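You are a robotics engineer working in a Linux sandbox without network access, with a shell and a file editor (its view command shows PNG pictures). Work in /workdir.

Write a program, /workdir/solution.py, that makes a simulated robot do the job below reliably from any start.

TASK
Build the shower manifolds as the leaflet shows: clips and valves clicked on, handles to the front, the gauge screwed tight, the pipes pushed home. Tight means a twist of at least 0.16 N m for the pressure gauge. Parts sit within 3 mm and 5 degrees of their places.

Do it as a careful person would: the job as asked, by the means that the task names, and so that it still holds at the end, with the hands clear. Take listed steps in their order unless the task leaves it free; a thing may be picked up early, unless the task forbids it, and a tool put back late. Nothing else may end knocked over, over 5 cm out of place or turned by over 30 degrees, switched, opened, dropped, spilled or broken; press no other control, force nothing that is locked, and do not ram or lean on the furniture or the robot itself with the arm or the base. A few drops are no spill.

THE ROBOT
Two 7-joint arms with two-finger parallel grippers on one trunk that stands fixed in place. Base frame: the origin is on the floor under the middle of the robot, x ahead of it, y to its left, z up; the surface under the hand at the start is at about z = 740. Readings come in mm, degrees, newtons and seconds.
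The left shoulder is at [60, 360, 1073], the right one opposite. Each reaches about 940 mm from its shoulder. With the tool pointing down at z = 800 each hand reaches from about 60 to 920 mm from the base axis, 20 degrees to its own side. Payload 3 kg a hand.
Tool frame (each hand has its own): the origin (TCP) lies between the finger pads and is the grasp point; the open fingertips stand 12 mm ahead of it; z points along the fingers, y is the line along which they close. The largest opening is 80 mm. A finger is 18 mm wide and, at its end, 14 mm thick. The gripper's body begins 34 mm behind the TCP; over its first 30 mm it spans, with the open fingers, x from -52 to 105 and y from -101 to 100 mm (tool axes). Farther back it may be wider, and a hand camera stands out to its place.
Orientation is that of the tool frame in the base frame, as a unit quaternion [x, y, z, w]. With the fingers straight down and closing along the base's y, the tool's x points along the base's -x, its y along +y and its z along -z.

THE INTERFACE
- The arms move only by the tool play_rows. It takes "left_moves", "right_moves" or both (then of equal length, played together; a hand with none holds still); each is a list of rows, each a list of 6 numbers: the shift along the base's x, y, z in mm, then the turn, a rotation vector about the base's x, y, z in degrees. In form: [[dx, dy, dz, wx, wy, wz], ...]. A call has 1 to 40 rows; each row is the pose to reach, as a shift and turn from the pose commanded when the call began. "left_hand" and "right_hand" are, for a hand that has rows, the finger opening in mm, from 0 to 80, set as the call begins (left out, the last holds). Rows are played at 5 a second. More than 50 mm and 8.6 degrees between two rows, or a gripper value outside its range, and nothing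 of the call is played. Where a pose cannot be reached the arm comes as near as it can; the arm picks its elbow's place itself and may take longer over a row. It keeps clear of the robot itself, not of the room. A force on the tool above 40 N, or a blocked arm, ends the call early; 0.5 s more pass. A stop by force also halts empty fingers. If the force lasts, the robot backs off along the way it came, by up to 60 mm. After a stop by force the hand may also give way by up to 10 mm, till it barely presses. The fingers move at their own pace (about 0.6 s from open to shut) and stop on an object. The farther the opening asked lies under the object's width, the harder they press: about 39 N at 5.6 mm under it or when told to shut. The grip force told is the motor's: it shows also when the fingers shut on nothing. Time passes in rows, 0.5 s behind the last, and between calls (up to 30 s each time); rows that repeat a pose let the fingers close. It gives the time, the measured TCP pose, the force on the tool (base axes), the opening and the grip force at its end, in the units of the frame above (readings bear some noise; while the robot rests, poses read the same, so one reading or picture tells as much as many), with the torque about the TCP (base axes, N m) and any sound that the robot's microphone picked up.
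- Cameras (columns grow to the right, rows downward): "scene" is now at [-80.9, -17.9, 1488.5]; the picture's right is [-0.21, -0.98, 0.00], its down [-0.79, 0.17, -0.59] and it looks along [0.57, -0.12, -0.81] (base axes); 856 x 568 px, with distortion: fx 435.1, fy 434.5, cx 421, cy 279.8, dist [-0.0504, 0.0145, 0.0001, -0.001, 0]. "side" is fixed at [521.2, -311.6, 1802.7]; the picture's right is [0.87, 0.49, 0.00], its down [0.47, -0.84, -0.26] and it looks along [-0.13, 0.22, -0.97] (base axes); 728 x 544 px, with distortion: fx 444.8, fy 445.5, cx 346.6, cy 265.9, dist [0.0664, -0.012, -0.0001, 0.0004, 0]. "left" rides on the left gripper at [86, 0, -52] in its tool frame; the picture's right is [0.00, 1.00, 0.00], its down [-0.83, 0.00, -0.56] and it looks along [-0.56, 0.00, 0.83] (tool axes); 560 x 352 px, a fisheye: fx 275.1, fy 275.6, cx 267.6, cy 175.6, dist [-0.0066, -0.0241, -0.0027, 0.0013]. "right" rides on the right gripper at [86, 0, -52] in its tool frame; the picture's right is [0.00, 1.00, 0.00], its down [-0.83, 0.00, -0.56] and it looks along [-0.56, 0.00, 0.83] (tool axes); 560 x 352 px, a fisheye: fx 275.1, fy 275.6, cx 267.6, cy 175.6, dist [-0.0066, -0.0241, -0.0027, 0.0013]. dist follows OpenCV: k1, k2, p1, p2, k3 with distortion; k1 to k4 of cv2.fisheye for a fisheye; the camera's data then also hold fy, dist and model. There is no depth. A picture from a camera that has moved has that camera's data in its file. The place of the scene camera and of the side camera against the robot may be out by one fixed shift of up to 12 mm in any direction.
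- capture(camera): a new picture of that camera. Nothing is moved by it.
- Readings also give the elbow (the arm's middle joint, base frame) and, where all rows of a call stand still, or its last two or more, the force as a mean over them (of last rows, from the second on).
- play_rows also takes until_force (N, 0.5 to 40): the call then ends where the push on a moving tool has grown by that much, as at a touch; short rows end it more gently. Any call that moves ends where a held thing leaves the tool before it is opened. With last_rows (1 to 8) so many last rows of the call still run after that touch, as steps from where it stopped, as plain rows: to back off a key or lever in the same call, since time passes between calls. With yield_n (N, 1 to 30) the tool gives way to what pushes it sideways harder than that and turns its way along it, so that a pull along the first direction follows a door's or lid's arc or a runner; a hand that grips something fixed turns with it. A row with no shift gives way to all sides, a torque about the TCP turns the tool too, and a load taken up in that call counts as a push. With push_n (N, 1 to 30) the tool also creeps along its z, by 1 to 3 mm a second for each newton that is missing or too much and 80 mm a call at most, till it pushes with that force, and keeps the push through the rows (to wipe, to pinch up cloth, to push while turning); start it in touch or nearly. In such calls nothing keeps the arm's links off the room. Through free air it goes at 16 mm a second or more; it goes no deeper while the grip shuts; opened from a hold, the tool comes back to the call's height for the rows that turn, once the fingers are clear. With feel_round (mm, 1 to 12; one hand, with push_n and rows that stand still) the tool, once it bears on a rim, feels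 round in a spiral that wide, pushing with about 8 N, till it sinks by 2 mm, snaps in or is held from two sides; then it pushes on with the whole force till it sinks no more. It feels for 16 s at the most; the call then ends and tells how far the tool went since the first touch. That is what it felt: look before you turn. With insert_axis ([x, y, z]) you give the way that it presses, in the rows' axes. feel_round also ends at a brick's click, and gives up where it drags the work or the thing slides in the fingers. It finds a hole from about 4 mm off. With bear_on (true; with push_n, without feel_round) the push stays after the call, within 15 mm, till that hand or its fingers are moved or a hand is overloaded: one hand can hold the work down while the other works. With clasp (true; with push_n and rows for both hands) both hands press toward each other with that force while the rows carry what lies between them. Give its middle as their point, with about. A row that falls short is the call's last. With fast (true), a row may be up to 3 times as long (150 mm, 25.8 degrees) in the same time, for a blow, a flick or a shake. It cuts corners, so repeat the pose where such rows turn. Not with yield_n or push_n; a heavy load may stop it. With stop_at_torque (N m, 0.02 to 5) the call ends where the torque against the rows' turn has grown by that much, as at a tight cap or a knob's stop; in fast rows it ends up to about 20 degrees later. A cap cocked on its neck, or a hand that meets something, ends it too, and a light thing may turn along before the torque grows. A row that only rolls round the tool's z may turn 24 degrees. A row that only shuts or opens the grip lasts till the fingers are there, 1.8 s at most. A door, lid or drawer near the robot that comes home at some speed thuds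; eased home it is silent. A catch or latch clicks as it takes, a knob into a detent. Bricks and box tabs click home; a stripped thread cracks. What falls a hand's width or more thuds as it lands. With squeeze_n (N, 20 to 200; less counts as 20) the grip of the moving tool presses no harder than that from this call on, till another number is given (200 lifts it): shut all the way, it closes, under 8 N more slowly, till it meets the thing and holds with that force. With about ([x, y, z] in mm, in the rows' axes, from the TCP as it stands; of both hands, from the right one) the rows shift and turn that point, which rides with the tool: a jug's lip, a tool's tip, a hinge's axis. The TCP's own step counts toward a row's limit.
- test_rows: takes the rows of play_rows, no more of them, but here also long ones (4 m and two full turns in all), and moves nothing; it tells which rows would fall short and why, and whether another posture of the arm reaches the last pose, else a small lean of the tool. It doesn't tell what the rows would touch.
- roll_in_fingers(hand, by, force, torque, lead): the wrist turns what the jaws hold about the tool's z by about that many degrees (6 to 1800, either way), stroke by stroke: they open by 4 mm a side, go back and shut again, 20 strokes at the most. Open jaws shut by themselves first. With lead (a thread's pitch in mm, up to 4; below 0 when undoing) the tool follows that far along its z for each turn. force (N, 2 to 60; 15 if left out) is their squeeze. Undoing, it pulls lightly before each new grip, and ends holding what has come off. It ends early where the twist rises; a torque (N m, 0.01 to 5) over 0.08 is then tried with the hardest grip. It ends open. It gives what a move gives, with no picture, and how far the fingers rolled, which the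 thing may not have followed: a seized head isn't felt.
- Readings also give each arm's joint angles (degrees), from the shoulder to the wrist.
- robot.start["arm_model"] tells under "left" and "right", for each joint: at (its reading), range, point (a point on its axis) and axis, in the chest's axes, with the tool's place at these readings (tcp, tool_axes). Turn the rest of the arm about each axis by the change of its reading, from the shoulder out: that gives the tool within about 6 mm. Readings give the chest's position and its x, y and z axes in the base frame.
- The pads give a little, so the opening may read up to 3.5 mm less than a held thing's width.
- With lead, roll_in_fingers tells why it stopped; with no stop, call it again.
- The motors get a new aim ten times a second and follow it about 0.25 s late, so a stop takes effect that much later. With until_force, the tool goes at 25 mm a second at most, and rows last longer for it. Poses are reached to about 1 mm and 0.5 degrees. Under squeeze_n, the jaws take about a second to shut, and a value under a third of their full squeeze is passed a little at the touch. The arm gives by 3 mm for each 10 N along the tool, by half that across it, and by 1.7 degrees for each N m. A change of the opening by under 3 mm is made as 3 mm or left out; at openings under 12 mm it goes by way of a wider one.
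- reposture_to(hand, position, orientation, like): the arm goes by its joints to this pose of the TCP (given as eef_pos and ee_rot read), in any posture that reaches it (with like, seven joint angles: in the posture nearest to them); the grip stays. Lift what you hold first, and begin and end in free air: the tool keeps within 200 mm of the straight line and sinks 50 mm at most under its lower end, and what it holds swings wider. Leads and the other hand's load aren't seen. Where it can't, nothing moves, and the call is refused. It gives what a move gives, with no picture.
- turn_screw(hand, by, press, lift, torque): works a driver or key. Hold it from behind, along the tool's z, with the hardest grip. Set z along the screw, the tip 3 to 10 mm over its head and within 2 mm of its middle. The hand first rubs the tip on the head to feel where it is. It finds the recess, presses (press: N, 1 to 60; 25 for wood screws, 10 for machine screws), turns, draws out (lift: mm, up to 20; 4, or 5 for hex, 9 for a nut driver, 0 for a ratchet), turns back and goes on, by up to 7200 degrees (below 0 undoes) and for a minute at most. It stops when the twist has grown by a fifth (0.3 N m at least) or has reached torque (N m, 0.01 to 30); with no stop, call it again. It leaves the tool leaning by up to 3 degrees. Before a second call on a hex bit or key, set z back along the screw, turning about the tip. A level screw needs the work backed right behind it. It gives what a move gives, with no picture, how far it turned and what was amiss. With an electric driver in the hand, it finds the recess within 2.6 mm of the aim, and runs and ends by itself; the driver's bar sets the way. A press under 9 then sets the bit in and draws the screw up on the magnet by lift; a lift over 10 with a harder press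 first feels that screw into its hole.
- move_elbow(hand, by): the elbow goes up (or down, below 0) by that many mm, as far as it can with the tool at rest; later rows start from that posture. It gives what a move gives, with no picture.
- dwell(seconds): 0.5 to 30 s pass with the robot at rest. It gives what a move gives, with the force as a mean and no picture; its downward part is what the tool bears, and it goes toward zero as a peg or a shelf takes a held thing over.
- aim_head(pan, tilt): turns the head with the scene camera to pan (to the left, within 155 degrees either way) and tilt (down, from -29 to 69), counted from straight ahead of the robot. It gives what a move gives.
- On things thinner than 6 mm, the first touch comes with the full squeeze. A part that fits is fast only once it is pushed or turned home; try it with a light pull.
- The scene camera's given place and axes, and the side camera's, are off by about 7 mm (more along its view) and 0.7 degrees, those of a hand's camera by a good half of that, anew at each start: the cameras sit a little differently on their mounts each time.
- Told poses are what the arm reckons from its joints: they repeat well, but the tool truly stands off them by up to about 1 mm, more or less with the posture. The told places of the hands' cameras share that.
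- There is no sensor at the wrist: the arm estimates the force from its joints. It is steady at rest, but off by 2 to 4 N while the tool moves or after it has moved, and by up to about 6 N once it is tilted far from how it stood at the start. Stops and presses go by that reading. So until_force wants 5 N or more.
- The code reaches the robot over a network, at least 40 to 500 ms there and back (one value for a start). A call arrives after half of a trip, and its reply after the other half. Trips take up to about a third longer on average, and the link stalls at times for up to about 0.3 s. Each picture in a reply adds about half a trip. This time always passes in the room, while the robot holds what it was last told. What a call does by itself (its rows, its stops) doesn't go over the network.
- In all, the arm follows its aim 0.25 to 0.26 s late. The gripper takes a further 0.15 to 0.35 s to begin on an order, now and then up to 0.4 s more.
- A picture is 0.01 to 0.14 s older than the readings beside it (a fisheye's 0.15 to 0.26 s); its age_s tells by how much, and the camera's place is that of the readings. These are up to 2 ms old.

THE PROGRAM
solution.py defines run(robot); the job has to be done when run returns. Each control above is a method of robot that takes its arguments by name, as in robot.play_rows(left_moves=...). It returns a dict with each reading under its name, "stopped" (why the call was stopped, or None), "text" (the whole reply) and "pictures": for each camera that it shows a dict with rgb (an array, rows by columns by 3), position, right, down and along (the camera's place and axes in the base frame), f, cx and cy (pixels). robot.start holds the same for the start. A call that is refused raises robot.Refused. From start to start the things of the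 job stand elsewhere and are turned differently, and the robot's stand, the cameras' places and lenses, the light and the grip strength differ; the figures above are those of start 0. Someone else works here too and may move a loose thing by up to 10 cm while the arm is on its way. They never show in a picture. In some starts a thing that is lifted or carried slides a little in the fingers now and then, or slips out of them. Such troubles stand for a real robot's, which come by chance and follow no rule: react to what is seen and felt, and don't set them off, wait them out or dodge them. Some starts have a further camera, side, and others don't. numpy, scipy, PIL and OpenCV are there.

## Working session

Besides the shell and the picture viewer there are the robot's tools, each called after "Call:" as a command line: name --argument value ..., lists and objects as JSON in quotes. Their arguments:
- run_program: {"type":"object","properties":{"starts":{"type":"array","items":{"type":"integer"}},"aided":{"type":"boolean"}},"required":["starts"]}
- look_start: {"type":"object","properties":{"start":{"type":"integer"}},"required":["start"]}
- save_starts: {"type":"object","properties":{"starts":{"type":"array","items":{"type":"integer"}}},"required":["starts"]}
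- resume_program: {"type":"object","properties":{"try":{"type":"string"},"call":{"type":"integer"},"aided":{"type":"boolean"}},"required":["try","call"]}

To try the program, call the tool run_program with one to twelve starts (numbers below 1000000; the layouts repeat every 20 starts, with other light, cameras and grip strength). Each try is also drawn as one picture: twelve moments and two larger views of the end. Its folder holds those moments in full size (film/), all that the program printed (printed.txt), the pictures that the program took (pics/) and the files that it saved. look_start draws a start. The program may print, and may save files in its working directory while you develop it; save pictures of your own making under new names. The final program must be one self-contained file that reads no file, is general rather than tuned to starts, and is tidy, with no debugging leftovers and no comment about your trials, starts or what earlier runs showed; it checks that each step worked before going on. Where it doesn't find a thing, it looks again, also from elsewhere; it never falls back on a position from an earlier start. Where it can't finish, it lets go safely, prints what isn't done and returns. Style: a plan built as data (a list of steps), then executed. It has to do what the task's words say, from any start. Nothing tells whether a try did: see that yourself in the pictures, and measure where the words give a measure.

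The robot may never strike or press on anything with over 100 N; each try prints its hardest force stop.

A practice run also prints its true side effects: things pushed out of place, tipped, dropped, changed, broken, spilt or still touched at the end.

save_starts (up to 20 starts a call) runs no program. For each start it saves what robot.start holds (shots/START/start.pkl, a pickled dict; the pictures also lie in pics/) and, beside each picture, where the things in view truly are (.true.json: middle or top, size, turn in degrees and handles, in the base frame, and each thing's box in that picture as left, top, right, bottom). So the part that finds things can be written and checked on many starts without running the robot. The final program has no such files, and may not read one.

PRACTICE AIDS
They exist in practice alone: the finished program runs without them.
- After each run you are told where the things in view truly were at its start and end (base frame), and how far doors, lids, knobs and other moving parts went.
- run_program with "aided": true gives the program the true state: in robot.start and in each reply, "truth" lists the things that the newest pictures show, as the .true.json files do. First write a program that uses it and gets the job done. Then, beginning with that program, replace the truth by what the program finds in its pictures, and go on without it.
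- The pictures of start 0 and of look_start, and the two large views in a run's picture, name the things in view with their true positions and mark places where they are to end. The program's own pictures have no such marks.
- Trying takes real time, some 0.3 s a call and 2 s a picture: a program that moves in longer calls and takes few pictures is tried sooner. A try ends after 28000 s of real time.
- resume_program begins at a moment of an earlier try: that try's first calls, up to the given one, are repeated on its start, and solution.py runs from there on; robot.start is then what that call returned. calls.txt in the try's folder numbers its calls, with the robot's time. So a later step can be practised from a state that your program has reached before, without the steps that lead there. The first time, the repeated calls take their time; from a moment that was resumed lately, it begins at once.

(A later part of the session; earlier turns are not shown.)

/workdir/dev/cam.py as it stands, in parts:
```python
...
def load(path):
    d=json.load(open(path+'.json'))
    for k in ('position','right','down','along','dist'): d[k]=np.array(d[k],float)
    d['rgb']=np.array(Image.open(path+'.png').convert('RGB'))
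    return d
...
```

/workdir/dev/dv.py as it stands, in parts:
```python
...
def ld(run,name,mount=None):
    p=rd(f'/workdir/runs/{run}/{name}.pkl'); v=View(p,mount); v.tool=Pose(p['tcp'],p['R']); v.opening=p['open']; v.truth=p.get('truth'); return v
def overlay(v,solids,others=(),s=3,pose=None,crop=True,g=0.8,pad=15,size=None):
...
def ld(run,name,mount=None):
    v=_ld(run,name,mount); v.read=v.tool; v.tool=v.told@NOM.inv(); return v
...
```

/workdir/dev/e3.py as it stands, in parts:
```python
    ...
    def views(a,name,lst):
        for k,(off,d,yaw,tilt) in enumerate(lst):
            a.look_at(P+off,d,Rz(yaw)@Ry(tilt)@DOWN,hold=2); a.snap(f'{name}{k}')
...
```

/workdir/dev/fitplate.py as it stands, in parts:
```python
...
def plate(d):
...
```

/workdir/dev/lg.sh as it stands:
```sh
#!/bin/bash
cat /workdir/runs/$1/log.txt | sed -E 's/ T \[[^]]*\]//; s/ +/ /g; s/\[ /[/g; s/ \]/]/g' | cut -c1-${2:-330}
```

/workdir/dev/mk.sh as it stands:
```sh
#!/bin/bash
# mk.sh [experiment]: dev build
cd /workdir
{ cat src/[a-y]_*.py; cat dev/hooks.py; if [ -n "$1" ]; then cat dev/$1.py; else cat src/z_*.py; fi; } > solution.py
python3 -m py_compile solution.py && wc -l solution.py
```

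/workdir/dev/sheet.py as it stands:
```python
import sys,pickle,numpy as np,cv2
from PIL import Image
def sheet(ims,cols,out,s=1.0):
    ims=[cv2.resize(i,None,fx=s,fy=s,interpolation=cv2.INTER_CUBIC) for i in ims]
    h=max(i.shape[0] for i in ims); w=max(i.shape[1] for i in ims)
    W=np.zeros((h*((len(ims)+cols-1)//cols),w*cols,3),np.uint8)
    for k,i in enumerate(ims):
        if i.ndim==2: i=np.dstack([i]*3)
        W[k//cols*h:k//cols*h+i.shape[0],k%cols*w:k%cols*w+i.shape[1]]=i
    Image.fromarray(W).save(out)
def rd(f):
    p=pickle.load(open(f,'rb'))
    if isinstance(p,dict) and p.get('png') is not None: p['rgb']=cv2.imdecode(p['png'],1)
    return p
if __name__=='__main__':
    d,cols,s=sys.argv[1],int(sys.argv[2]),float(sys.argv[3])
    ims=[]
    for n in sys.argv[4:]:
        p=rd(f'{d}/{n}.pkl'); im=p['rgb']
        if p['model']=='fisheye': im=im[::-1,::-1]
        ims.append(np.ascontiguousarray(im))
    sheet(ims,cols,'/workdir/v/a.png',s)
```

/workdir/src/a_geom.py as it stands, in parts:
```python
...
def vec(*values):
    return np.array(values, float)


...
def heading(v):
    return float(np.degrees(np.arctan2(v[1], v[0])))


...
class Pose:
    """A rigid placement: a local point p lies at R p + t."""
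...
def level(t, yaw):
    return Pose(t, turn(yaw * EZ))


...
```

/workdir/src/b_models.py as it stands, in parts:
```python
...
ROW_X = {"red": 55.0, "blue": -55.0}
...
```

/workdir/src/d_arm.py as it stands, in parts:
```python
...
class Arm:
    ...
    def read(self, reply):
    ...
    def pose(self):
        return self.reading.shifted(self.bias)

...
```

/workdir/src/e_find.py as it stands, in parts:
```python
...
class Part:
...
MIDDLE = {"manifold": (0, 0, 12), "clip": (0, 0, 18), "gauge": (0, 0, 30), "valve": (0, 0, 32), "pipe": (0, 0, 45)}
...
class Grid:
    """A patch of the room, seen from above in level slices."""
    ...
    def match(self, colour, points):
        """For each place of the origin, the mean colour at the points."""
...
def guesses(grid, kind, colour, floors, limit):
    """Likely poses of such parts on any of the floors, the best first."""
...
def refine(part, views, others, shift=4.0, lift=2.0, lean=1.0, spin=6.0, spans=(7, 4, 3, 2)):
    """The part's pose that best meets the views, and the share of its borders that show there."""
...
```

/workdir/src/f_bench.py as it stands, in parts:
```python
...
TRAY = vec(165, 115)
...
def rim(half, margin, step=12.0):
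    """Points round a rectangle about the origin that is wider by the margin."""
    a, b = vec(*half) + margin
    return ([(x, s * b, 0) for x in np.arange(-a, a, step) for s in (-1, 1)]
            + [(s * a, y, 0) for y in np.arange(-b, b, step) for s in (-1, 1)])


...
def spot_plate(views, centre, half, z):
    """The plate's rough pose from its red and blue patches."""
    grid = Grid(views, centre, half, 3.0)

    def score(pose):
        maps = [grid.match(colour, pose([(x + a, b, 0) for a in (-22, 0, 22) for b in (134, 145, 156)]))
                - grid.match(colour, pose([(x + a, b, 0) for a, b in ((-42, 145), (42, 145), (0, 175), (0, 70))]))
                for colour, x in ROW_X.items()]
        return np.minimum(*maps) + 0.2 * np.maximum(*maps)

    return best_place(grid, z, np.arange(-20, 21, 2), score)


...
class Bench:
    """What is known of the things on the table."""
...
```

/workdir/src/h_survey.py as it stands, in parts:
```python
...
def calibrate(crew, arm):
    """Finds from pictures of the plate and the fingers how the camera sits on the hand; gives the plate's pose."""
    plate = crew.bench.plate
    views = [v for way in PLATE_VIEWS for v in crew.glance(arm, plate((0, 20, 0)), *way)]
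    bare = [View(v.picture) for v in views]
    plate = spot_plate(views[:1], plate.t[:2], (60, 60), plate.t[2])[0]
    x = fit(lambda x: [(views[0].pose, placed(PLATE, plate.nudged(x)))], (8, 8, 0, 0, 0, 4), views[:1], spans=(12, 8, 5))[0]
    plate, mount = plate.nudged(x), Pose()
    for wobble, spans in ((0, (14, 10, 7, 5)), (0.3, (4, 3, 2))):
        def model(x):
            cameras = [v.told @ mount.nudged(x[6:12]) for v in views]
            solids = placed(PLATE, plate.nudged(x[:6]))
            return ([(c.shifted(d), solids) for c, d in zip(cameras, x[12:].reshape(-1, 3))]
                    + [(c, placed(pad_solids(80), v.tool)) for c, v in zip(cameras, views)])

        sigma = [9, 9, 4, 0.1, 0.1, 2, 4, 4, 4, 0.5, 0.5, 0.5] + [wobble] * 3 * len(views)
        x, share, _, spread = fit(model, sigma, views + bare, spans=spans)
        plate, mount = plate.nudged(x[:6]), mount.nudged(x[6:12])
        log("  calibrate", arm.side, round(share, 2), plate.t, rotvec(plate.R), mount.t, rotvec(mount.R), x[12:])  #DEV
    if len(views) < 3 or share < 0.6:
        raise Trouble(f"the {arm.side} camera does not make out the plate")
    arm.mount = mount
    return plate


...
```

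Call:
run_program --starts '[3,10]' --aided true

```text
start 3: the program crashed; ended at 17 s after 17 calls; force stops 0; side effects: none; picture: runs/007_start3/film.png
truly, at the start (base frame, mm): hot manifold middle [434.0, 238.0, 785.0], turned 0.0 degrees; red pipe tail middle [538.0, -410.0, 797.0], turned -89.0 degrees; red pipe tail middle [539.0, -485.0, 797.0], turned -89.0 degrees; cold manifold middle [434.0, 157.0, 785.0], turned 0.0 degrees; blue pipe tail middle [463.0, -410.0, 797.0], turned -89.0 degrees; blue pipe tail middle [464.0, -485.0, 797.0], turned -89.0 degrees; blue pipe tail middle [465.0, -560.0, 797.0], turned -89.0 degrees; red push-fit valve middle [381.0, -411.0, 784.0], turned -89.0 degrees; red push-fit valve middle [381.0, -486.0, 784.0], turned -89.0 degrees; blue push-fit valve middle [301.0, -412.0, 784.0], turned -89.0 degrees; blue push-fit valve middle [284.0, -463.0, 763.0], turned 124.0 degrees; blue push-fit valve middle [302.0, -562.0, 784.0], turned -89.0 degrees; saddle clip middle [320.0, 80.0, 767.0], turned -90.0 degrees; saddle clip middle [388.0, 67.0, 760.0], turned 117.0 degrees; saddle clip middle [480.0, 80.0, 767.0], turned -90.0 degrees; saddle clip middle [560.0, 80.0, 767.0], turned -90.0 degrees
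truly, at the end (base frame, mm): hot manifold middle [434.0, 238.0, 785.0], turned 0.0 degrees; red pipe tail middle [538.0, -410.0, 797.0], turned -89.0 degrees; red pipe tail middle [539.0, -485.0, 797.0], turned -89.0 degrees; cold manifold middle [434.0, 157.0, 785.0], turned 0.0 degrees; blue pipe tail middle [463.0, -410.0, 797.0], turned -89.0 degrees; blue pipe tail middle [464.0, -485.0, 797.0], turned -89.0 degrees; blue pipe tail middle [465.0, -560.0, 797.0], turned -89.0 degrees; red push-fit valve middle [381.0, -411.0, 784.0], turned -89.0 degrees; red push-fit valve middle [381.0, -486.0, 784.0], turned -89.0 degrees; blue push-fit valve middle [301.0, -412.0, 784.0], turned -89.0 degrees; blue push-fit valve middle [284.0, -463.0, 763.0], turned 124.0 degrees; blue push-fit valve middle [302.0, -562.0, 784.0], turned -89.0 degrees; saddle clip middle [320.0, 80.0, 767.0], turned -90.0 degrees; saddle clip middle [388.0, 67.0, 760.0], turned 117.0 degrees; saddle clip middle [480.0, 80.0, 767.0], turned -90.0 degrees; saddle clip middle [560.0, 80.0, 767.0], turned -90.0 degrees
Traceback (most recent call last):
  File "solution.py", line 1101, in run
    crew=Crew(robot); survey(crew)
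                      ~~~~~~^^^^^^
  File "solution.py", line 1079, in survey
    bench.plate = calibrate(crew, right)
                  ~~~~~~~~~^^^^^^^^^^^^^
  File "solution.py", line 1049, in calibrate
    raise Trouble(f"the {arm.side} camera does not make out the plate")
<run_path>.Trouble: the right camera does not make out the plate

start 10: the program crashed; ended at 25 s after 17 calls; force stops 0; side effects: none; picture: runs/007_start10/film.png
truly, at the start (base frame, mm): hot manifold middle [544.0, 229.0, 785.0], turned 1.0 degrees; red pipe tail middle [646.0, -423.0, 797.0], turned -93.0 degrees; red pipe tail middle [643.0, -498.0, 797.0], turned -93.0 degrees; cold manifold middle [546.0, 148.0, 785.0], turned 1.0 degrees; blue pipe tail middle [571.0, -420.0, 797.0], turned -93.0 degrees; blue pipe tail middle [568.0, -495.0, 797.0], turned -93.0 degrees; blue pipe tail middle [564.0, -570.0, 797.0], turned -93.0 degrees; red push-fit valve middle [489.0, -416.0, 784.0], turned -93.0 degrees; red push-fit valve middle [485.0, -491.0, 784.0], turned -93.0 degrees; blue push-fit valve middle [409.0, -412.0, 784.0], turned -93.0 degrees; blue push-fit valve middle [405.0, -487.0, 784.0], turned -93.0 degrees; blue push-fit valve middle [402.0, -562.0, 784.0], turned -93.0 degrees; saddle clip middle [433.0, 69.0, 767.0], turned -89.0 degrees; saddle clip middle [513.0, 71.0, 767.0], turned -89.0 degrees; saddle clip middle [593.0, 72.0, 767.0], turned -89.0 degrees; saddle clip middle [673.0, 74.0, 767.0], turned -89.0 degrees
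truly, at the end (base frame, mm): hot manifold middle [544.0, 229.0, 785.0], turned 1.0 degrees; red pipe tail middle [646.0, -423.0, 797.0], turned -93.0 degrees; red pipe tail middle [643.0, -498.0, 797.0], turned -93.0 degrees; cold manifold middle [546.0, 148.0, 785.0], turned 1.0 degrees; blue pipe tail middle [571.0, -420.0, 797.0], turned -93.0 degrees; blue pipe tail middle [568.0, -495.0, 797.0], turned -93.0 degrees; blue pipe tail middle [564.0, -570.0, 797.0], turned -93.0 degrees; red push-fit valve middle [489.0, -416.0, 784.0], turned -93.0 degrees; red push-fit valve middle [485.0, -491.0, 784.0], turned -93.0 degrees; blue push-fit valve middle [409.0, -412.0, 784.0], turned -93.0 degrees; blue push-fit valve middle [405.0, -487.0, 784.0], turned -93.0 degrees; blue push-fit valve middle [402.0, -562.0, 784.0], turned -93.0 degrees; saddle clip middle [433.0, 69.0, 767.0], turned -89.0 degrees; saddle clip middle [513.0, 71.0, 767.0], turned -89.0 degrees; saddle clip middle [593.0, 72.0, 767.0], turned -89.0 degrees; saddle clip middle [673.0, 74.0, 767.0], turned -89.0 degrees
Traceback (most recent call last):
  File "solution.py", line 1101, in run
    crew=Crew(robot); survey(crew)
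                      ~~~~~~^^^^^^
  File "solution.py", line 1079, in survey
    bench.plate = calibrate(crew, right)
                  ~~~~~~~~~^^^^^^^^^^^^^
  File "solution.py", line 1049, in calibrate
    raise Trouble(f"the {arm.side} camera does not make out the plate")
<run_path>.Trouble: the right camera does not make out the plate
```

```bash
cd /workdir && dev/lg.sh 007_start3; dev/lg.sh 007_start10 | tail -3; python3 dev/sheet.py runs/007_start3 3 0.8 p001 p002 p003 p004 p005
```

```text
 [2.6] L at [438.9 290.9 990.] ypr [0. 0. 0.] err [-0.3 0.5 0.] F [-0.8 0.3 1.1] op 80.0 g 0.1 q [18 -22 -8 154 -4 47 13] 
 [5.1] R at [452.3 -139.2 919.1] ypr [0.1 15.1 -0.1] err [-0.8 0.4 0.1] F [0. -0.8 0.8] op 80.0 g 0.1 q [13 4 14 136 7 53 22] {'right_hand': 80.0} 
 [5.1] R picture p001 off [-0.8 0.4 0.1] bias [-0.6 1.5 -1.]
 [7.5] R at [447.5 -162.5 887.3] ypr [-2.1 5.1 44.9] err [0.5 -0.9 -0.1] F [-0.6 -1.1 1.7] op 80.0 g 0.1 q [13 2 14 146 -4 37 -15] {'right_hand': 80.0} 
 [7.5] R picture p002 off [0.4 -1. -0.2] bias [-0.7 1.4 -1.1]
 [9.9] R at [469.3 -171.3 867.5] ypr [0.3 0. 89.8] err [0.2 0.4 -0.1] F [0. -0.8 1.9] op 80.0 g 0.1 q [10 6 14 147 -3 27 -64] {'right_hand': 80.0} 
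 [9.9] R picture p003 off [0.3 0.1 -0.2] bias [-0.6 1.2 -1.1]
 [12.1] R at [468.9 -116.4 918.2] ypr [-22.3 21.9 88.] err [-0.2 -0.1 -0.] F [-0.9 -0.8 0.4] op 80.0 g 0.0 q [18 11 20 128 -29 63 -33] {'right_hand': 80.0} 
 [12.1] R picture p004 off [-0.1 0.1 0.1] bias [-0.6 1.3 -1.1]
 [16.7] R at [455.8 -126.6 889.9] ypr [4.1 9.3 -45.] err [-0.1 -0.2 0.3] F [-1.3 -1.5 1.3] op 80.0 g 0.0 q [16 5 13 143 15 36 61] {'right_hand': 80.0} 
 [16.7] R picture p005 off [-0.1 0.3 0.1] bias [-0.6 1.4 -1.1]
 calibrate right 0.17 [410.6 -219.9 753.1] [-0. -0. -19.3] [-2.4 -1.6 -1.6] [-0.9 0.4 -0.3] [0. 0. 0. 0. 0. 0. 0. 0. 0. 0. 0. 0. 0. 0. 0.]
 calibrate right 0.17 [410. -220.9 753.] [-0. -0. -19.] [-2.2 -1.1 -1.9] [-0.6 0.3 -0.3] [-0. -0.1 -0.1 0. 0. 0. -0. 0. 0. -0. 0. 0. 0. 0. 0.]
 [24.1] R picture p005 off [-0.5 0.6 -0.2] bias [0.2 0.6 -0.8]
 calibrate right 0.17 [505. -220.8 756.2] [-0. -0. -20.8] [-2.6 4.3 0.1] [-0.1 0.2 -0.2] [0. 0. 0. 0. 0. 0. 0. 0. 0. 0. 0. 0. 0. 0. 0.]
 calibrate right 0.17 [505.2 -220.2 756.8] [-0. -0. -20.9] [-2.8 4.5 -0.] [0.1 0.3 -0.3] [0. -0. -0. 0. 0. 0. -0. 0. 0. 0. 0. 0. -0. -0. -0.]
```

View /workdir/v/a.png

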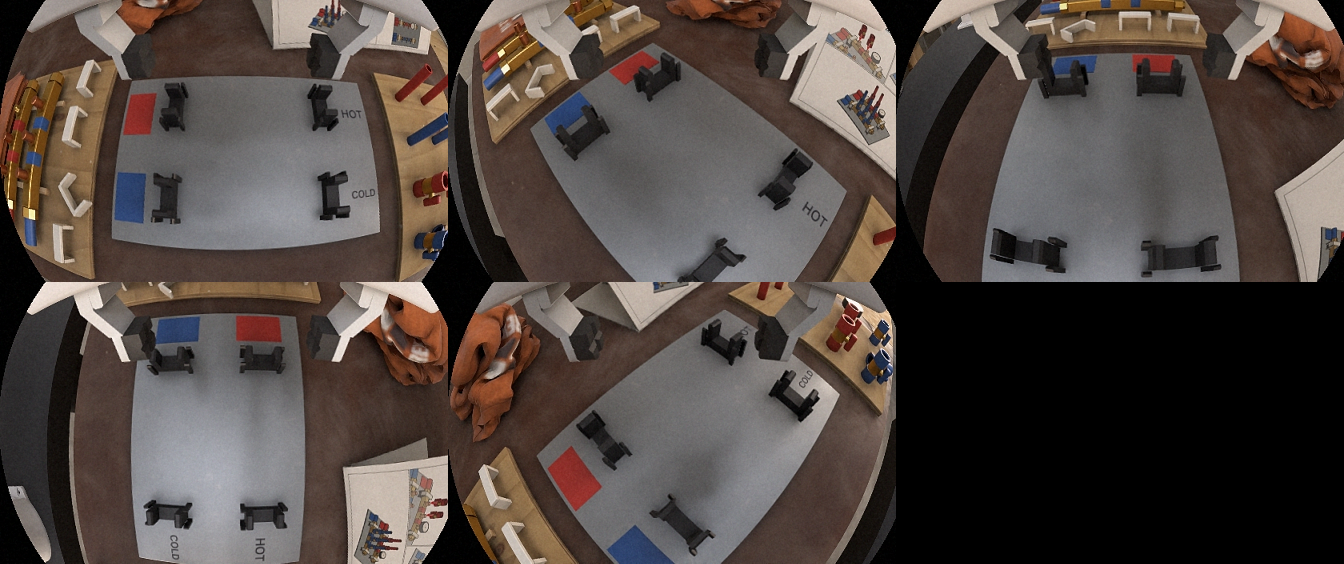

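```bash
cd /workdir && python3 - <<'E'
p='/workdir/src/h_survey.py'; s=open(p).read()
s=s.replace("spot_plate(views[:1], plate.t[:2], (60, 60), plate.t[2])[0]","spot_plate(views[:1], plate.t[:2], (160, 230), plate.t[2])[0]")
open(p,'w').write(s)
p='/workdir/src/f_bench.py'; s=open(p).read()
s=s.replace('''        maps = [grid.match(colour, pose([(x + a, b, 0) for a in (-22, 0, 22) for b in (134, 145, 156)]))
                - grid.match(colour, pose([(x + a, b, 0) for a, b in ((-42, 145), (42, 145), (0, 175), (0, 70))]))
                for colour, x in ROW_X.items()]
''','''        maps = [grid.match(colour, pose(vec(x, 145, 0) + inside)) - grid.match(colour, pose(vec(x, 145, 0) + outside))
                for colour, x in ROW_X.items()]
''').replace('''    grid = Grid(views, centre, half, 3.0)
''','''    grid = Grid(views, centre, half, 3.0)
    inside, outside = rim((30, 20), -4) + rim((30, 20), -12), rim((30, 20), 5)
''')
open(p,'w').write(s)
E
cd dev; python3 t1.py | head -20; cd ..; dev/mk.sh e5
```

```text
0 [   0. -320.  -39.] 0 1.18 [  -0.32 -319.18  -39.  ] -0.8 0.63 0.1
1 [  26. -312.  -39.] 0 1.14 [  25.89 -313.94  -39.  ] -0.7 0.91 0.1
2 [  19. -312.  -39.] 0 1.12 [  24.73 -310.36  -39.  ] 0.7 0.59 0.1
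3 [  33. -318.  -39.] 0 1.16 [  35.28 -316.65  -39.  ] 0.4 0.57 0.1
4 [  29. -320.  -39.] 0 1.13 [  29.64 -320.81  -39.  ] -0.5 0.97 0.1
5 [  29. -318.  -39.] 0 1.16 [  29.38 -318.09  -39.  ] -0.0 0.97 0.1
6 [  37. -318.  -39.] 0 1.14 [  37.97 -318.81  -39.  ] 0.0 0.94 0.1
7 [  -5. -300.  -39.] 0 1.16 [  -4.22 -299.57  -39.  ] -0.0 0.96 0.1
8 [  13. -306.  -39.] 0 1.14 [  11.15 -304.94  -39.  ] -0.3 0.98 0.1
9 [  20. -308.  -39.] 0 1.19 [  19.35 -308.34  -39.  ] -0.3 0.99 0.1
10 [  11. -318.  -39.] 0 1.13 [   9.34 -317.31  -39.  ] -0.3 0.95 0.1
11 [ -13. -317.  -39.] 0 1.17 [ -12.24 -316.22  -39.  ] -0.1 0.99 0.1
12 [  -5. -312.  -39.] 0 1.18 [  -4.23 -311.01  -39.  ] -0.0 0.75 0.1
13 [  34. -321.  -39.] 0 1.19 [  35.55 -320.33  -39.  ] 0.1 0.99 0.1
14 [  43. -316.  -39.] 0 1.17 [  46.11 -316.53  -39.  ] 0.5 0.94 0.1
15 [  32. -306.  -39.] 0 1.15 [  32.34 -306.81  -39.  ] -0.5 0.94 0.1
16 [  28. -300.  -39.] 0 1.12 [  27.8  -298.74  -39.  ] 0.2 0.98 0.1
17 [  19. -309.  -39.] 0 1.13 [  23.12 -307.72  -39.  ] 1.2 0.95 0.1
18 [  28. -338.  -39.] -2 1.16 [  31.24 -344.02  -39.  ] -0.9 0.68 0.1
19 [   7. -290.  -39.] 0 1.1 [   6.78 -287.79  -39.  ] 0.2 0.96 0.1
1104 solution.py
```

Call:
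run_program --starts '[3,10]' --aided true

```text
start 3: the program ran to its end; ended at 67 s after 61 calls; force stops 0; side effects: none; picture: runs/008_start3/film.png
truly, at the start (base frame, mm): hot manifold middle [434.0, 238.0, 785.0], turned 0.0 degrees; red pipe tail middle [538.0, -410.0, 797.0], turned -89.0 degrees; red pipe tail middle [539.0, -485.0, 797.0], turned -89.0 degrees; cold manifold middle [434.0, 157.0, 785.0], turned 0.0 degrees; blue pipe tail middle [463.0, -410.0, 797.0], turned -89.0 degrees; blue pipe tail middle [464.0, -485.0, 797.0], turned -89.0 degrees; blue pipe tail middle [465.0, -560.0, 797.0], turned -89.0 degrees; red push-fit valve middle [381.0, -411.0, 784.0], turned -89.0 degrees; red push-fit valve middle [381.0, -486.0, 784.0], turned -89.0 degrees; blue push-fit valve middle [301.0, -412.0, 784.0], turned -89.0 degrees; blue push-fit valve middle [284.0, -463.0, 763.0], turned 124.0 degrees; blue push-fit valve middle [302.0, -562.0, 784.0], turned -89.0 degrees; saddle clip middle [320.0, 80.0, 767.0], turned -90.0 degrees; saddle clip middle [388.0, 67.0, 760.0], turned 117.0 degrees; saddle clip middle [480.0, 80.0, 767.0], turned -90.0 degrees; saddle clip middle [560.0, 80.0, 767.0], turned -90.0 degrees
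truly, at the end (base frame, mm): hot manifold middle [434.0, 238.0, 785.0], turned 0.0 degrees; red pipe tail middle [538.0, -410.0, 797.0], turned -89.0 degrees; red pipe tail middle [539.0, -485.0, 797.0], turned -89.0 degrees; cold manifold middle [434.0, 157.0, 785.0], turned 0.0 degrees; blue pipe tail middle [463.0, -410.0, 797.0], turned -89.0 degrees; blue pipe tail middle [464.0, -485.0, 797.0], turned -89.0 degrees; blue pipe tail middle [465.0, -560.0, 797.0], turned -89.0 degrees; red push-fit valve middle [381.0, -411.0, 784.0], turned -89.0 degrees; red push-fit valve middle [381.0, -486.0, 784.0], turned -89.0 degrees; blue push-fit valve middle [301.0, -412.0, 784.0], turned -89.0 degrees; blue push-fit valve middle [284.0, -463.0, 763.0], turned 124.0 degrees; blue push-fit valve middle [302.0, -562.0, 784.0], turned -89.0 degrees; saddle clip middle [320.0, 80.0, 767.0], turned -90.0 degrees; saddle clip middle [388.0, 67.0, 760.0], turned 117.0 degrees; saddle clip middle [480.0, 80.0, 767.0], turned -90.0 degrees; saddle clip middle [560.0, 80.0, 767.0], turned -90.0 degrees
16 [ 450.5 -159.2  746.3] [-1.2  1.3 -0.8]

start 10: the program ran to its end; ended at 94 s after 61 calls; force stops 0; side effects: none; picture: runs/008_start10/film.png
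truly, at the start (base frame, mm): hot manifold middle [544.0, 229.0, 785.0], turned 1.0 degrees; red pipe tail middle [646.0, -423.0, 797.0], turned -93.0 degrees; red pipe tail middle [643.0, -498.0, 797.0], turned -93.0 degrees; cold manifold middle [546.0, 148.0, 785.0], turned 1.0 degrees; blue pipe tail middle [571.0, -420.0, 797.0], turned -93.0 degrees; blue pipe tail middle [568.0, -495.0, 797.0], turned -93.0 degrees; blue pipe tail middle [564.0, -570.0, 797.0], turned -93.0 degrees; red push-fit valve middle [489.0, -416.0, 784.0], turned -93.0 degrees; red push-fit valve middle [485.0, -491.0, 784.0], turned -93.0 degrees; blue push-fit valve middle [409.0, -412.0, 784.0], turned -93.0 degrees; blue push-fit valve middle [405.0, -487.0, 784.0], turned -93.0 degrees; blue push-fit valve middle [402.0, -562.0, 784.0], turned -93.0 degrees; saddle clip middle [433.0, 69.0, 767.0], turned -89.0 degrees; saddle clip middle [513.0, 71.0, 767.0], turned -89.0 degrees; saddle clip middle [593.0, 72.0, 767.0], turned -89.0 degrees; saddle clip middle [673.0, 74.0, 767.0], turned -89.0 degrees
truly, at the end (base frame, mm): hot manifold middle [544.0, 229.0, 785.0], turned 1.0 degrees; red pipe tail middle [646.0, -423.0, 797.0], turned -93.0 degrees; red pipe tail middle [643.0, -498.0, 797.0], turned -93.0 degrees; cold manifold middle [546.0, 148.0, 785.0], turned 1.0 degrees; blue pipe tail middle [571.0, -420.0, 797.0], turned -93.0 degrees; blue pipe tail middle [568.0, -495.0, 797.0], turned -93.0 degrees; blue pipe tail middle [564.0, -570.0, 797.0], turned -93.0 degrees; red push-fit valve middle [489.0, -416.0, 784.0], turned -93.0 degrees; red push-fit valve middle [485.0, -491.0, 784.0], turned -93.0 degrees; blue push-fit valve middle [409.0, -412.0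, 784.0], turned -93.0 degrees; blue push-fit valve middle [405.0, -487.0, 784.0], turned -93.0 degrees; blue push-fit valve middle [402.0, -562.0, 784.0], turned -93.0 degrees; saddle clip middle [433.0, 69.0, 767.0], turned -89.0 degrees; saddle clip middle [513.0, 71.0, 767.0], turned -89.0 degrees; saddle clip middle [593.0, 72.0, 767.0], turned -89.0 degrees; saddle clip middle [673.0, 74.0, 767.0], turned -89.0 degrees
16 [ 550.8 -158.6  746.9] [0.6 1.5 0.9]
```

```bash
cd /workdir; dev/lg.sh 008_start3 | grep -v picture; dev/lg.sh 008_start10 | grep -v "^ \[" 
```

```text
 [2.7] L at [439.1 291.3 989.9] ypr [0. 0. 0.] err [-0.2 0.9 -0.1] F [-1.4 0. 1.2] op 80.0 g 0.1 q [18 -22 -8 154 -4 47 13] 
 [5.1] R at [452.2 -139.7 919.1] ypr [0. 15.1 -0.1] err [-0.9 -0.1 0.1] F [0. -0.8 1.1] op 80.0 g 0.1 q [13 4 14 136 7 53 22] {'right_hand': 80.0} 
 [7.5] R at [447.8 -161.9 887.5] ypr [-2. 4.7 44.9] err [0.7 -0.2 0.1] F [-1.4 -1.1 1.9] op 80.0 g 0.1 q [13 2 14 146 -4 36 -15] {'right_hand': 80.0} 
 [9.9] R at [469.1 -171.8 868.] ypr [0.1 0. 90.] err [-0.1 -0.1 0.3] F [-0.1 -0.8 1.1] op 80.0 g 0.1 q [10 6 14 147 -3 27 -64] {'right_hand': 80.0} 
 [12.1] R at [469.7 -116.1 917.5] ypr [-21.7 21.9 88.] err [0.5 0.2 -0.7] F [-1.3 -0.5 0.7] op 80.0 g 0.0 q [18 11 20 128 -28 63 -34] {'right_hand': 80.0} 
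 [16.7] R at [455.1 -126.6 889.5] ypr [3.8 10. -44.8] err [-0.8 -0.2 -0.1] F [-1.2 -1.8 1.7] op 80.0 g 0.0 q [16 5 12 143 15 37 61] {'right_hand': 80.0} 
 calibrate right 0.98 [450.4 -159.2 746.3] [-0. -0. 0.2] [-1.5 0.1 -2.6] [0.2 -0. -0.2] [0. 0. 0. 0. 0. 0. 0. 0. 0. 0. 0. 0. 0. 0. 0.]
 calibrate right 0.98 [450.5 -159.2 746.3] [0. -0.1 0.2] [-1.4 0.1 -2.5] [0.1 -0. -0.1] [-0.1 0.2 0.1 0.2 -0.1 0. 0.3 -0.3 0. -0.1 -0.1 -0.1 -0.2 0.3 -0.]
 [21.4] R at [404.7 -484.9 971.2] ypr [0.2 12. -0.1] err [-0.4 -0.7 0.4] F [-0.8 -0.4 1.2] op 80.0 g 0.1 q [-3 -17 -15 150 -9 58 -12] {'right_hand': 80.0} 
 [23.8] R at [441.4 -484.5 974.2] ypr [-8.6 20.9 44.4] err [0.8 0.5 0.1] F [-1.1 0. 1.8] op 80.0 g 0.0 q [2 -10 -13 144 -23 61 -42] {'right_hand': 80.0} 
 [26.2] R at [441.2 -523.8 960.2] ypr [-7.8 7.8 89.5] err [-0.2 -0.3 -0.1] F [-1.3 0. 0.4] op 80.0 g 0.0 q [3 -15 -25 153 -25 40 -93] {'right_hand': 80.0} 
 tray right [418.4 -487.2 752.3] 1.0 0.59
 [32.1] R at [429.6 -608.5 990.] ypr [0.1 -0.1 0.1] err [-0.4 0.6 -0.2] F [0.1 -0.6 0.8] op 80.0 g 0.0 q [-10 -12 -24 144 -6 47 -29] 
 [35.6] L at [434.2 -139.2 919.3] ypr [0.1 15.1 0.] err [-0.2 -0. 0.] F [-1.8 0.7 -0.7] op 80.0 g 0.0 q [41 28 10 101 8 61 46] {'left_hand': 80.0} 
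 [38.0] L at [428.3 -116.8 887.6] ypr [1.9 4.7 -44.9] err [-0. 0.3 -0.1] F [-0.8 -0.2 -0.2] op 80.0 g 0.0 q [39 26 14 112 -7 48 12] {'left_hand': 80.0} 
 [40.4] L at [450.5 -107. 867.9] ypr [0.1 -0. -90.3] err [0.1 0. 0.] F [-1.2 0.5 1.1] op 80.0 g 0.2 q [31 28 20 114 -14 40 -31] {'left_hand': 80.0} 
 [42.5] L at [450. -162.5 918.9] ypr [21.9 22.3 -87.8] err [-0.4 -0.1 0.4] F [-0.7 -0.6 0.8] op 80.0 g 0.1 q [47 44 16 75 -24 88 -23] {'left_hand': 80.0} 
 [47.2] L at [437.3 -152.6 889.9] ypr [-3.6 9.4 44.7] err [0.1 -0.2 -0.] F [-0.7 0.9 0.5] op 80.0 g 0.1 q [49 28 3 109 12 44 88] {'left_hand': 80.0} 
 calibrate left 0.97 [451.6 -160.4 747.1] [-0. 0. 0.] [0.8 3.7 -8.5] [-0.1 0.3 0.4] [0. 0. 0. 0. 0. 0. 0. 0. 0. 0. 0. 0. 0. 0. 0.]
 calibrate left 0.97 [451.7 -160.4 747.1] [-0. 0. -0.] [0.8 3.8 -8.5] [-0.1 0.3 0.4] [-0.2 0.1 -0.1 -0.1 -0.1 -0.2 0. 0. -0.2 0. 0.1 0. 0.1 -0.1 0.4]
 [51.5] L at [402.8 166.2 971.5] ypr [0. 11.7 -0.1] err [-0.3 0.3 0.3] F [-0.6 1. 0.] op 80.0 g 0.1 q [33 -13 -5 147 5 56 24] {'left_hand': 80.0} 
 [53.9] L at [439.9 167.2 974.3] ypr [8.6 21.4 -44.5] err [1.2 0.6 -0.1] F [-1.6 0.3 0.4] op 80.0 g 0.0 q [34 -1 -5 132 -6 71 -13] {'left_hand': 80.0} 
 [56.3] L at [439. 204.9 960.3] ypr [7.9 7.6 -89.8] err [-0.5 -0.1 -0.3] F [-0.2 0.2 0.7] op 80.0 g 0.0 q [38 -12 -12 149 -16 48 -54] {'left_hand': 80.0} 
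 tray left [440.5 160.8 752.3] 0.0 0.8
 weak clip [536.1 1.5 767.8] [-1. -0. 0.] 0.3 0.84
 weak clip [559.6 79.2 760.7] [-0. 1. 0.] 0.31 0.8
 weak clip [389.3 66.4 752.7] [-0. 0. -1.] 0.38 0.76
 left out red manifold [455.3 238.6 773.] [0. -1. 0.] 0.8
 left out red manifold [455.3 238.4 773.1] [0. 1. -0.] 0.79
 left out blue manifold [455.4 157.2 772.4] [-0. -1. -0.] 0.72
 [61.3] L at [654.5 106.4 1013.6] ypr [23.5 23.4 -88.1] err [-0.9 -0.2 0.2] F [0.3 -1.2 1.2] op 80.0 g 0.0 q [38 30 -9 86 -22 81 -54] {'left_hand': 80.0} 
 [63.7] L at [655.5 230.6 960.8] ypr [-4.1 -3.8 -90.] err [0. 0.3 0.4] F [-0.3 0.6 -0.2] op 80.0 g 0.0 q [20 17 -9 113 10 50 -86] {'left_hand': 80.0} 
 [66.5] L at [607.1 157.8 997.9] ypr [2.9 9.7 -30.1] err [-0.2 -0.9 -0.] F [-0.9 0.5 -0.5] op 80.0 g 0.0 q [32 16 -12 107 2 67 -11] {'left_hand': 80.0} 
red pipe [538. -409.1 796.5] [0. 0. 1.] -0.0 1.24
gauge [390.1 -560.6 782.4] [0. -0. 1.] 0.0 1.23
blue pipe [463. -409.9 796.5] [0. -0. 1.] -0.0 1.23
red pipe [538.6 -484. 797.2] [0. 0. 1.] -0.0 1.22
blue pipe [463.9 -484.7 796.6] [0. -0. 1.] -0.0 1.18
blue valve [287.8 -469.4 764.3] [0.3 1. 0.] -55.5 1.15
red valve [388.2 -410.9 782.9] [0. 0. 1.] 1.8 1.1
blue pipe [465. -559.5 797.] [0. -0. 1.] -0.0 1.09
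red valve [389. -485.4 781.7] [-0. 0. 1.] 0.6 1.0
blue valve [308.6 -412. 783.2] [0. 0. 1.] 0.4 0.96
clip [560.6 80.1 769.2] [-0. 0. 1.] 0.6 1.13
red manifold [455.3 238.6 772.3] [-0. 0. 1.] 0.0 1.06
blue manifold [455.5 157.2 772.2] [-0. -0. 1.] -0.1 1.03
clip [480.2 80.2 769.2] [-0. -0. 1.] 0.2 1.01
clip [386.6 68.7 759.3] [0. 1. 0.] -134.6 0.86
clip [320.3 80.4 769.4] [0. -0. 1.] -179.8 0.77
 calibrate right 0.98 [550.7 -158.5 746.9] [0. 0.1 0.2] [-3.4 5.2 -0.2] [0.5 0.6 -0.3] [0. 0. 0. 0. 0. 0. 0. 0. 0. 0. 0. 0. 0. 0. 0.]
 calibrate right 0.98 [550.8 -158.6 746.9] [0. 0.1 0.2] [-3.3 5.2 -0.2] [0.4 0.5 -0.4] [0. 0.1 0.1 -0.1 0.1 0. -0.1 -0.1 0. -0. -0.2 -0. 0.2 0.2 -0.1]
 tray right [522.9 -492.6 752.9] -3.0 0.61
 calibrate left 0.98 [550.3 -159.9 746.] [0.1 0.2 0.2] [-1.8 -1.1 1.9] [0.1 0.4 -0.1] [0. 0. 0. 0. 0. 0. 0. 0. 0. 0. 0. 0. 0. 0. 0.]
 calibrate left 0.98 [550.2 -160. 746.1] [0.1 0.2 0.1] [-1.5 -1.2 1.9] [0.1 0.3 -0.1] [0.1 0.1 0.1 -0.1 -0.1 0.2 -0.1 -0.3 -0.2 0.4 0.2 -0.1 -0.3 0.1 0.1]
 tray left [552.7 153.4 752.9] 1.0 0.77
 weak blue manifold [566.3 147.7 774.4] [0. -1. -0.] 0.35 0.9
 left out red manifold [564.8 230.4 773.9] [-0. 1. -0.] 0.79
red pipe [646.8 -422.1 796.8] [-0. 0. 1.] -0.0 1.24
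blue pipe [568.5 -493.9 797.] [-0. -0. 1.] 0.0 1.22
gauge [482.5 -550.8 782.7] [-0. -0. 1.] -0.0 1.22
blue pipe [571.6 -418.8 797.] [-0. -0. 1.] 0.0 1.22
red pipe [643.2 -497.1 797.7] [0. 0. 1.] 0.0 1.21
blue pipe [565.4 -568.7 797.3] [0. -0. 1.] 0.0 1.19
red valve [493.5 -490.8 783.5] [-0. 0. 1.] -3.4 0.99
red valve [496.7 -415.3 781.7] [-0. -0. 1.] -97.8 0.95
blue valve [416.8 -412.4 783.3] [0. 0. 1.] -2.8 0.95
blue valve [410.2 -562.4 783.2] [-0. 0. 1.] -2.2 0.8
red manifold [564.8 230.4 773.7] [-0. -0. 1.] 1.1 1.06
blue manifold [566.6 149.1 773.6] [-0. -0. 1.] 1.1 1.01
clip [675.9 72.1 764.9] [-0. -0. 1.] 1.6 0.95
clip [594.4 70.5 766.] [-0. -0. 1.] 1.6 0.95
clip [512.9 70.9 769.9] [-0. 0. 1.] 1.0 0.92
clip [432.7 69.2 770.] [-0. 0. 1.] 1.8 0.78
```

```bash
cd /workdir/dev && cat >> dv.py <<'E'
def ldbench(run):
    d=pickle.load(open(f'/workdir/runs/{run}/bench.pkl','rb')); b=Bench(Pose(*d['plate'])); b.trays={k:Pose(*p) for k,p in d['trays'].items()}; b.clutter=d['clutter']; return b
def lds(run,*ns): return [ld(run,f'p{n:03d}') for n in ns]
E
cat > t2.py <<'E'
from dv import *
run='008_start10'; b=ldbench(run); V=lds(run,6,7,8)
P=[Part('valve',c,level((x,y,752.8),-3)) for c,x,y in (('red',496.7,-415.5),('red',493,-490.7),('blue',416.8,-411.5),('blue',413,-486.5),('blue',410,-561.5))]
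ims=[]
for p in P:
    p.pose,sh=refine(p,V,[s for q in P if q is not p for s in q.solids],lift=0.7); print(p.middle,heading(p.pose.R[:,0]),sh)
for v in V:
    ims+=[overlay(v,p.solids,[s for q in P if q is not p for s in q.solids],size=280,pad=8) for p in P]
sheet(ims,5,'../v/a.png')
g=Grid(V,b.trays['right'].t[:2],TRAY+55)
for c in ('red','blue'):
    for m,pose in guesses(g,'valve',c,[752.8],6): print(c,round(float(m),2),pose(MIDDLE['valve']),pose.R[2],round(heading(pose.R[:,0])))
E
python3 t2.py
```

```text
[ 496.72 -416.09  783.92] -2.863653792495268 0.9108527131782945
[ 493.49 -490.92  784.14] -3.633143597149727 0.82421875
[ 417.01 -412.74  784.25] -2.9774075493157306 0.8082901554404145
[ 413.58 -487.48  784.09] -3.2557071750358455 0.755656108597285
[ 410.62 -562.26  784.01] -2.0079428232911383 0.6768558951965066
red 0.57 [ 494.93 -410.59  784.65] [0. 0. 1.] 27
red 0.57 [ 666.93 -414.59  784.65] [0. 0. 1.] 9
red 0.53 [ 490.93 -488.59  784.65] [0. 0. 1.] 0
red 0.5 [ 486.93 -504.59  784.65] [0. 0. 1.] -36
red 0.5 [ 504.93 -428.59  784.65] [0. 0. 1.] -54
red 0.49 [ 656.93 -484.59  784.65] [0. 0. 1.] 36
red 0.35 [ 666.93 -432.59  765.5 ] [0.31 0.95 0.  ] -126
red 0.35 [ 666.93 -504.59  765.5 ] [0.31 0.95 0.  ] -108
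red 0.35 [ 478.93 -386.59  765.5 ] [0.31 0.95 0.  ] 180
red 0.34 [ 670.93 -416.59  765.5 ] [0.31 0.95 0.  ] -72
red 0.34 [ 654.93 -478.59  765.5 ] [0.31 0.95 0.  ] 153
red 0.33 [ 508.93 -408.59  765.5 ] [0.31 0.95 0.  ] 54
blue 0.47 [ 418.93 -414.59  784.65] [0. 0. 1.] 0
blue 0.46 [ 584.93 -412.59  784.65] [0. 0. 1.] 36
blue 0.46 [ 402.93 -414.59  784.65] [0. 0. 1.] -171
blue 0.44 [ 404.93 -566.59  784.65] [0. 0. 1.] -9
blue 0.43 [ 406.93 -500.59  784.65] [0. 0. 1.] -36
blue 0.42 [ 402.93 -550.59  784.65] [0. 0. 1.] 36
blue 0.31 [ 594.93 -414.59  765.5 ] [0.31 0.95 0.  ] -72
```

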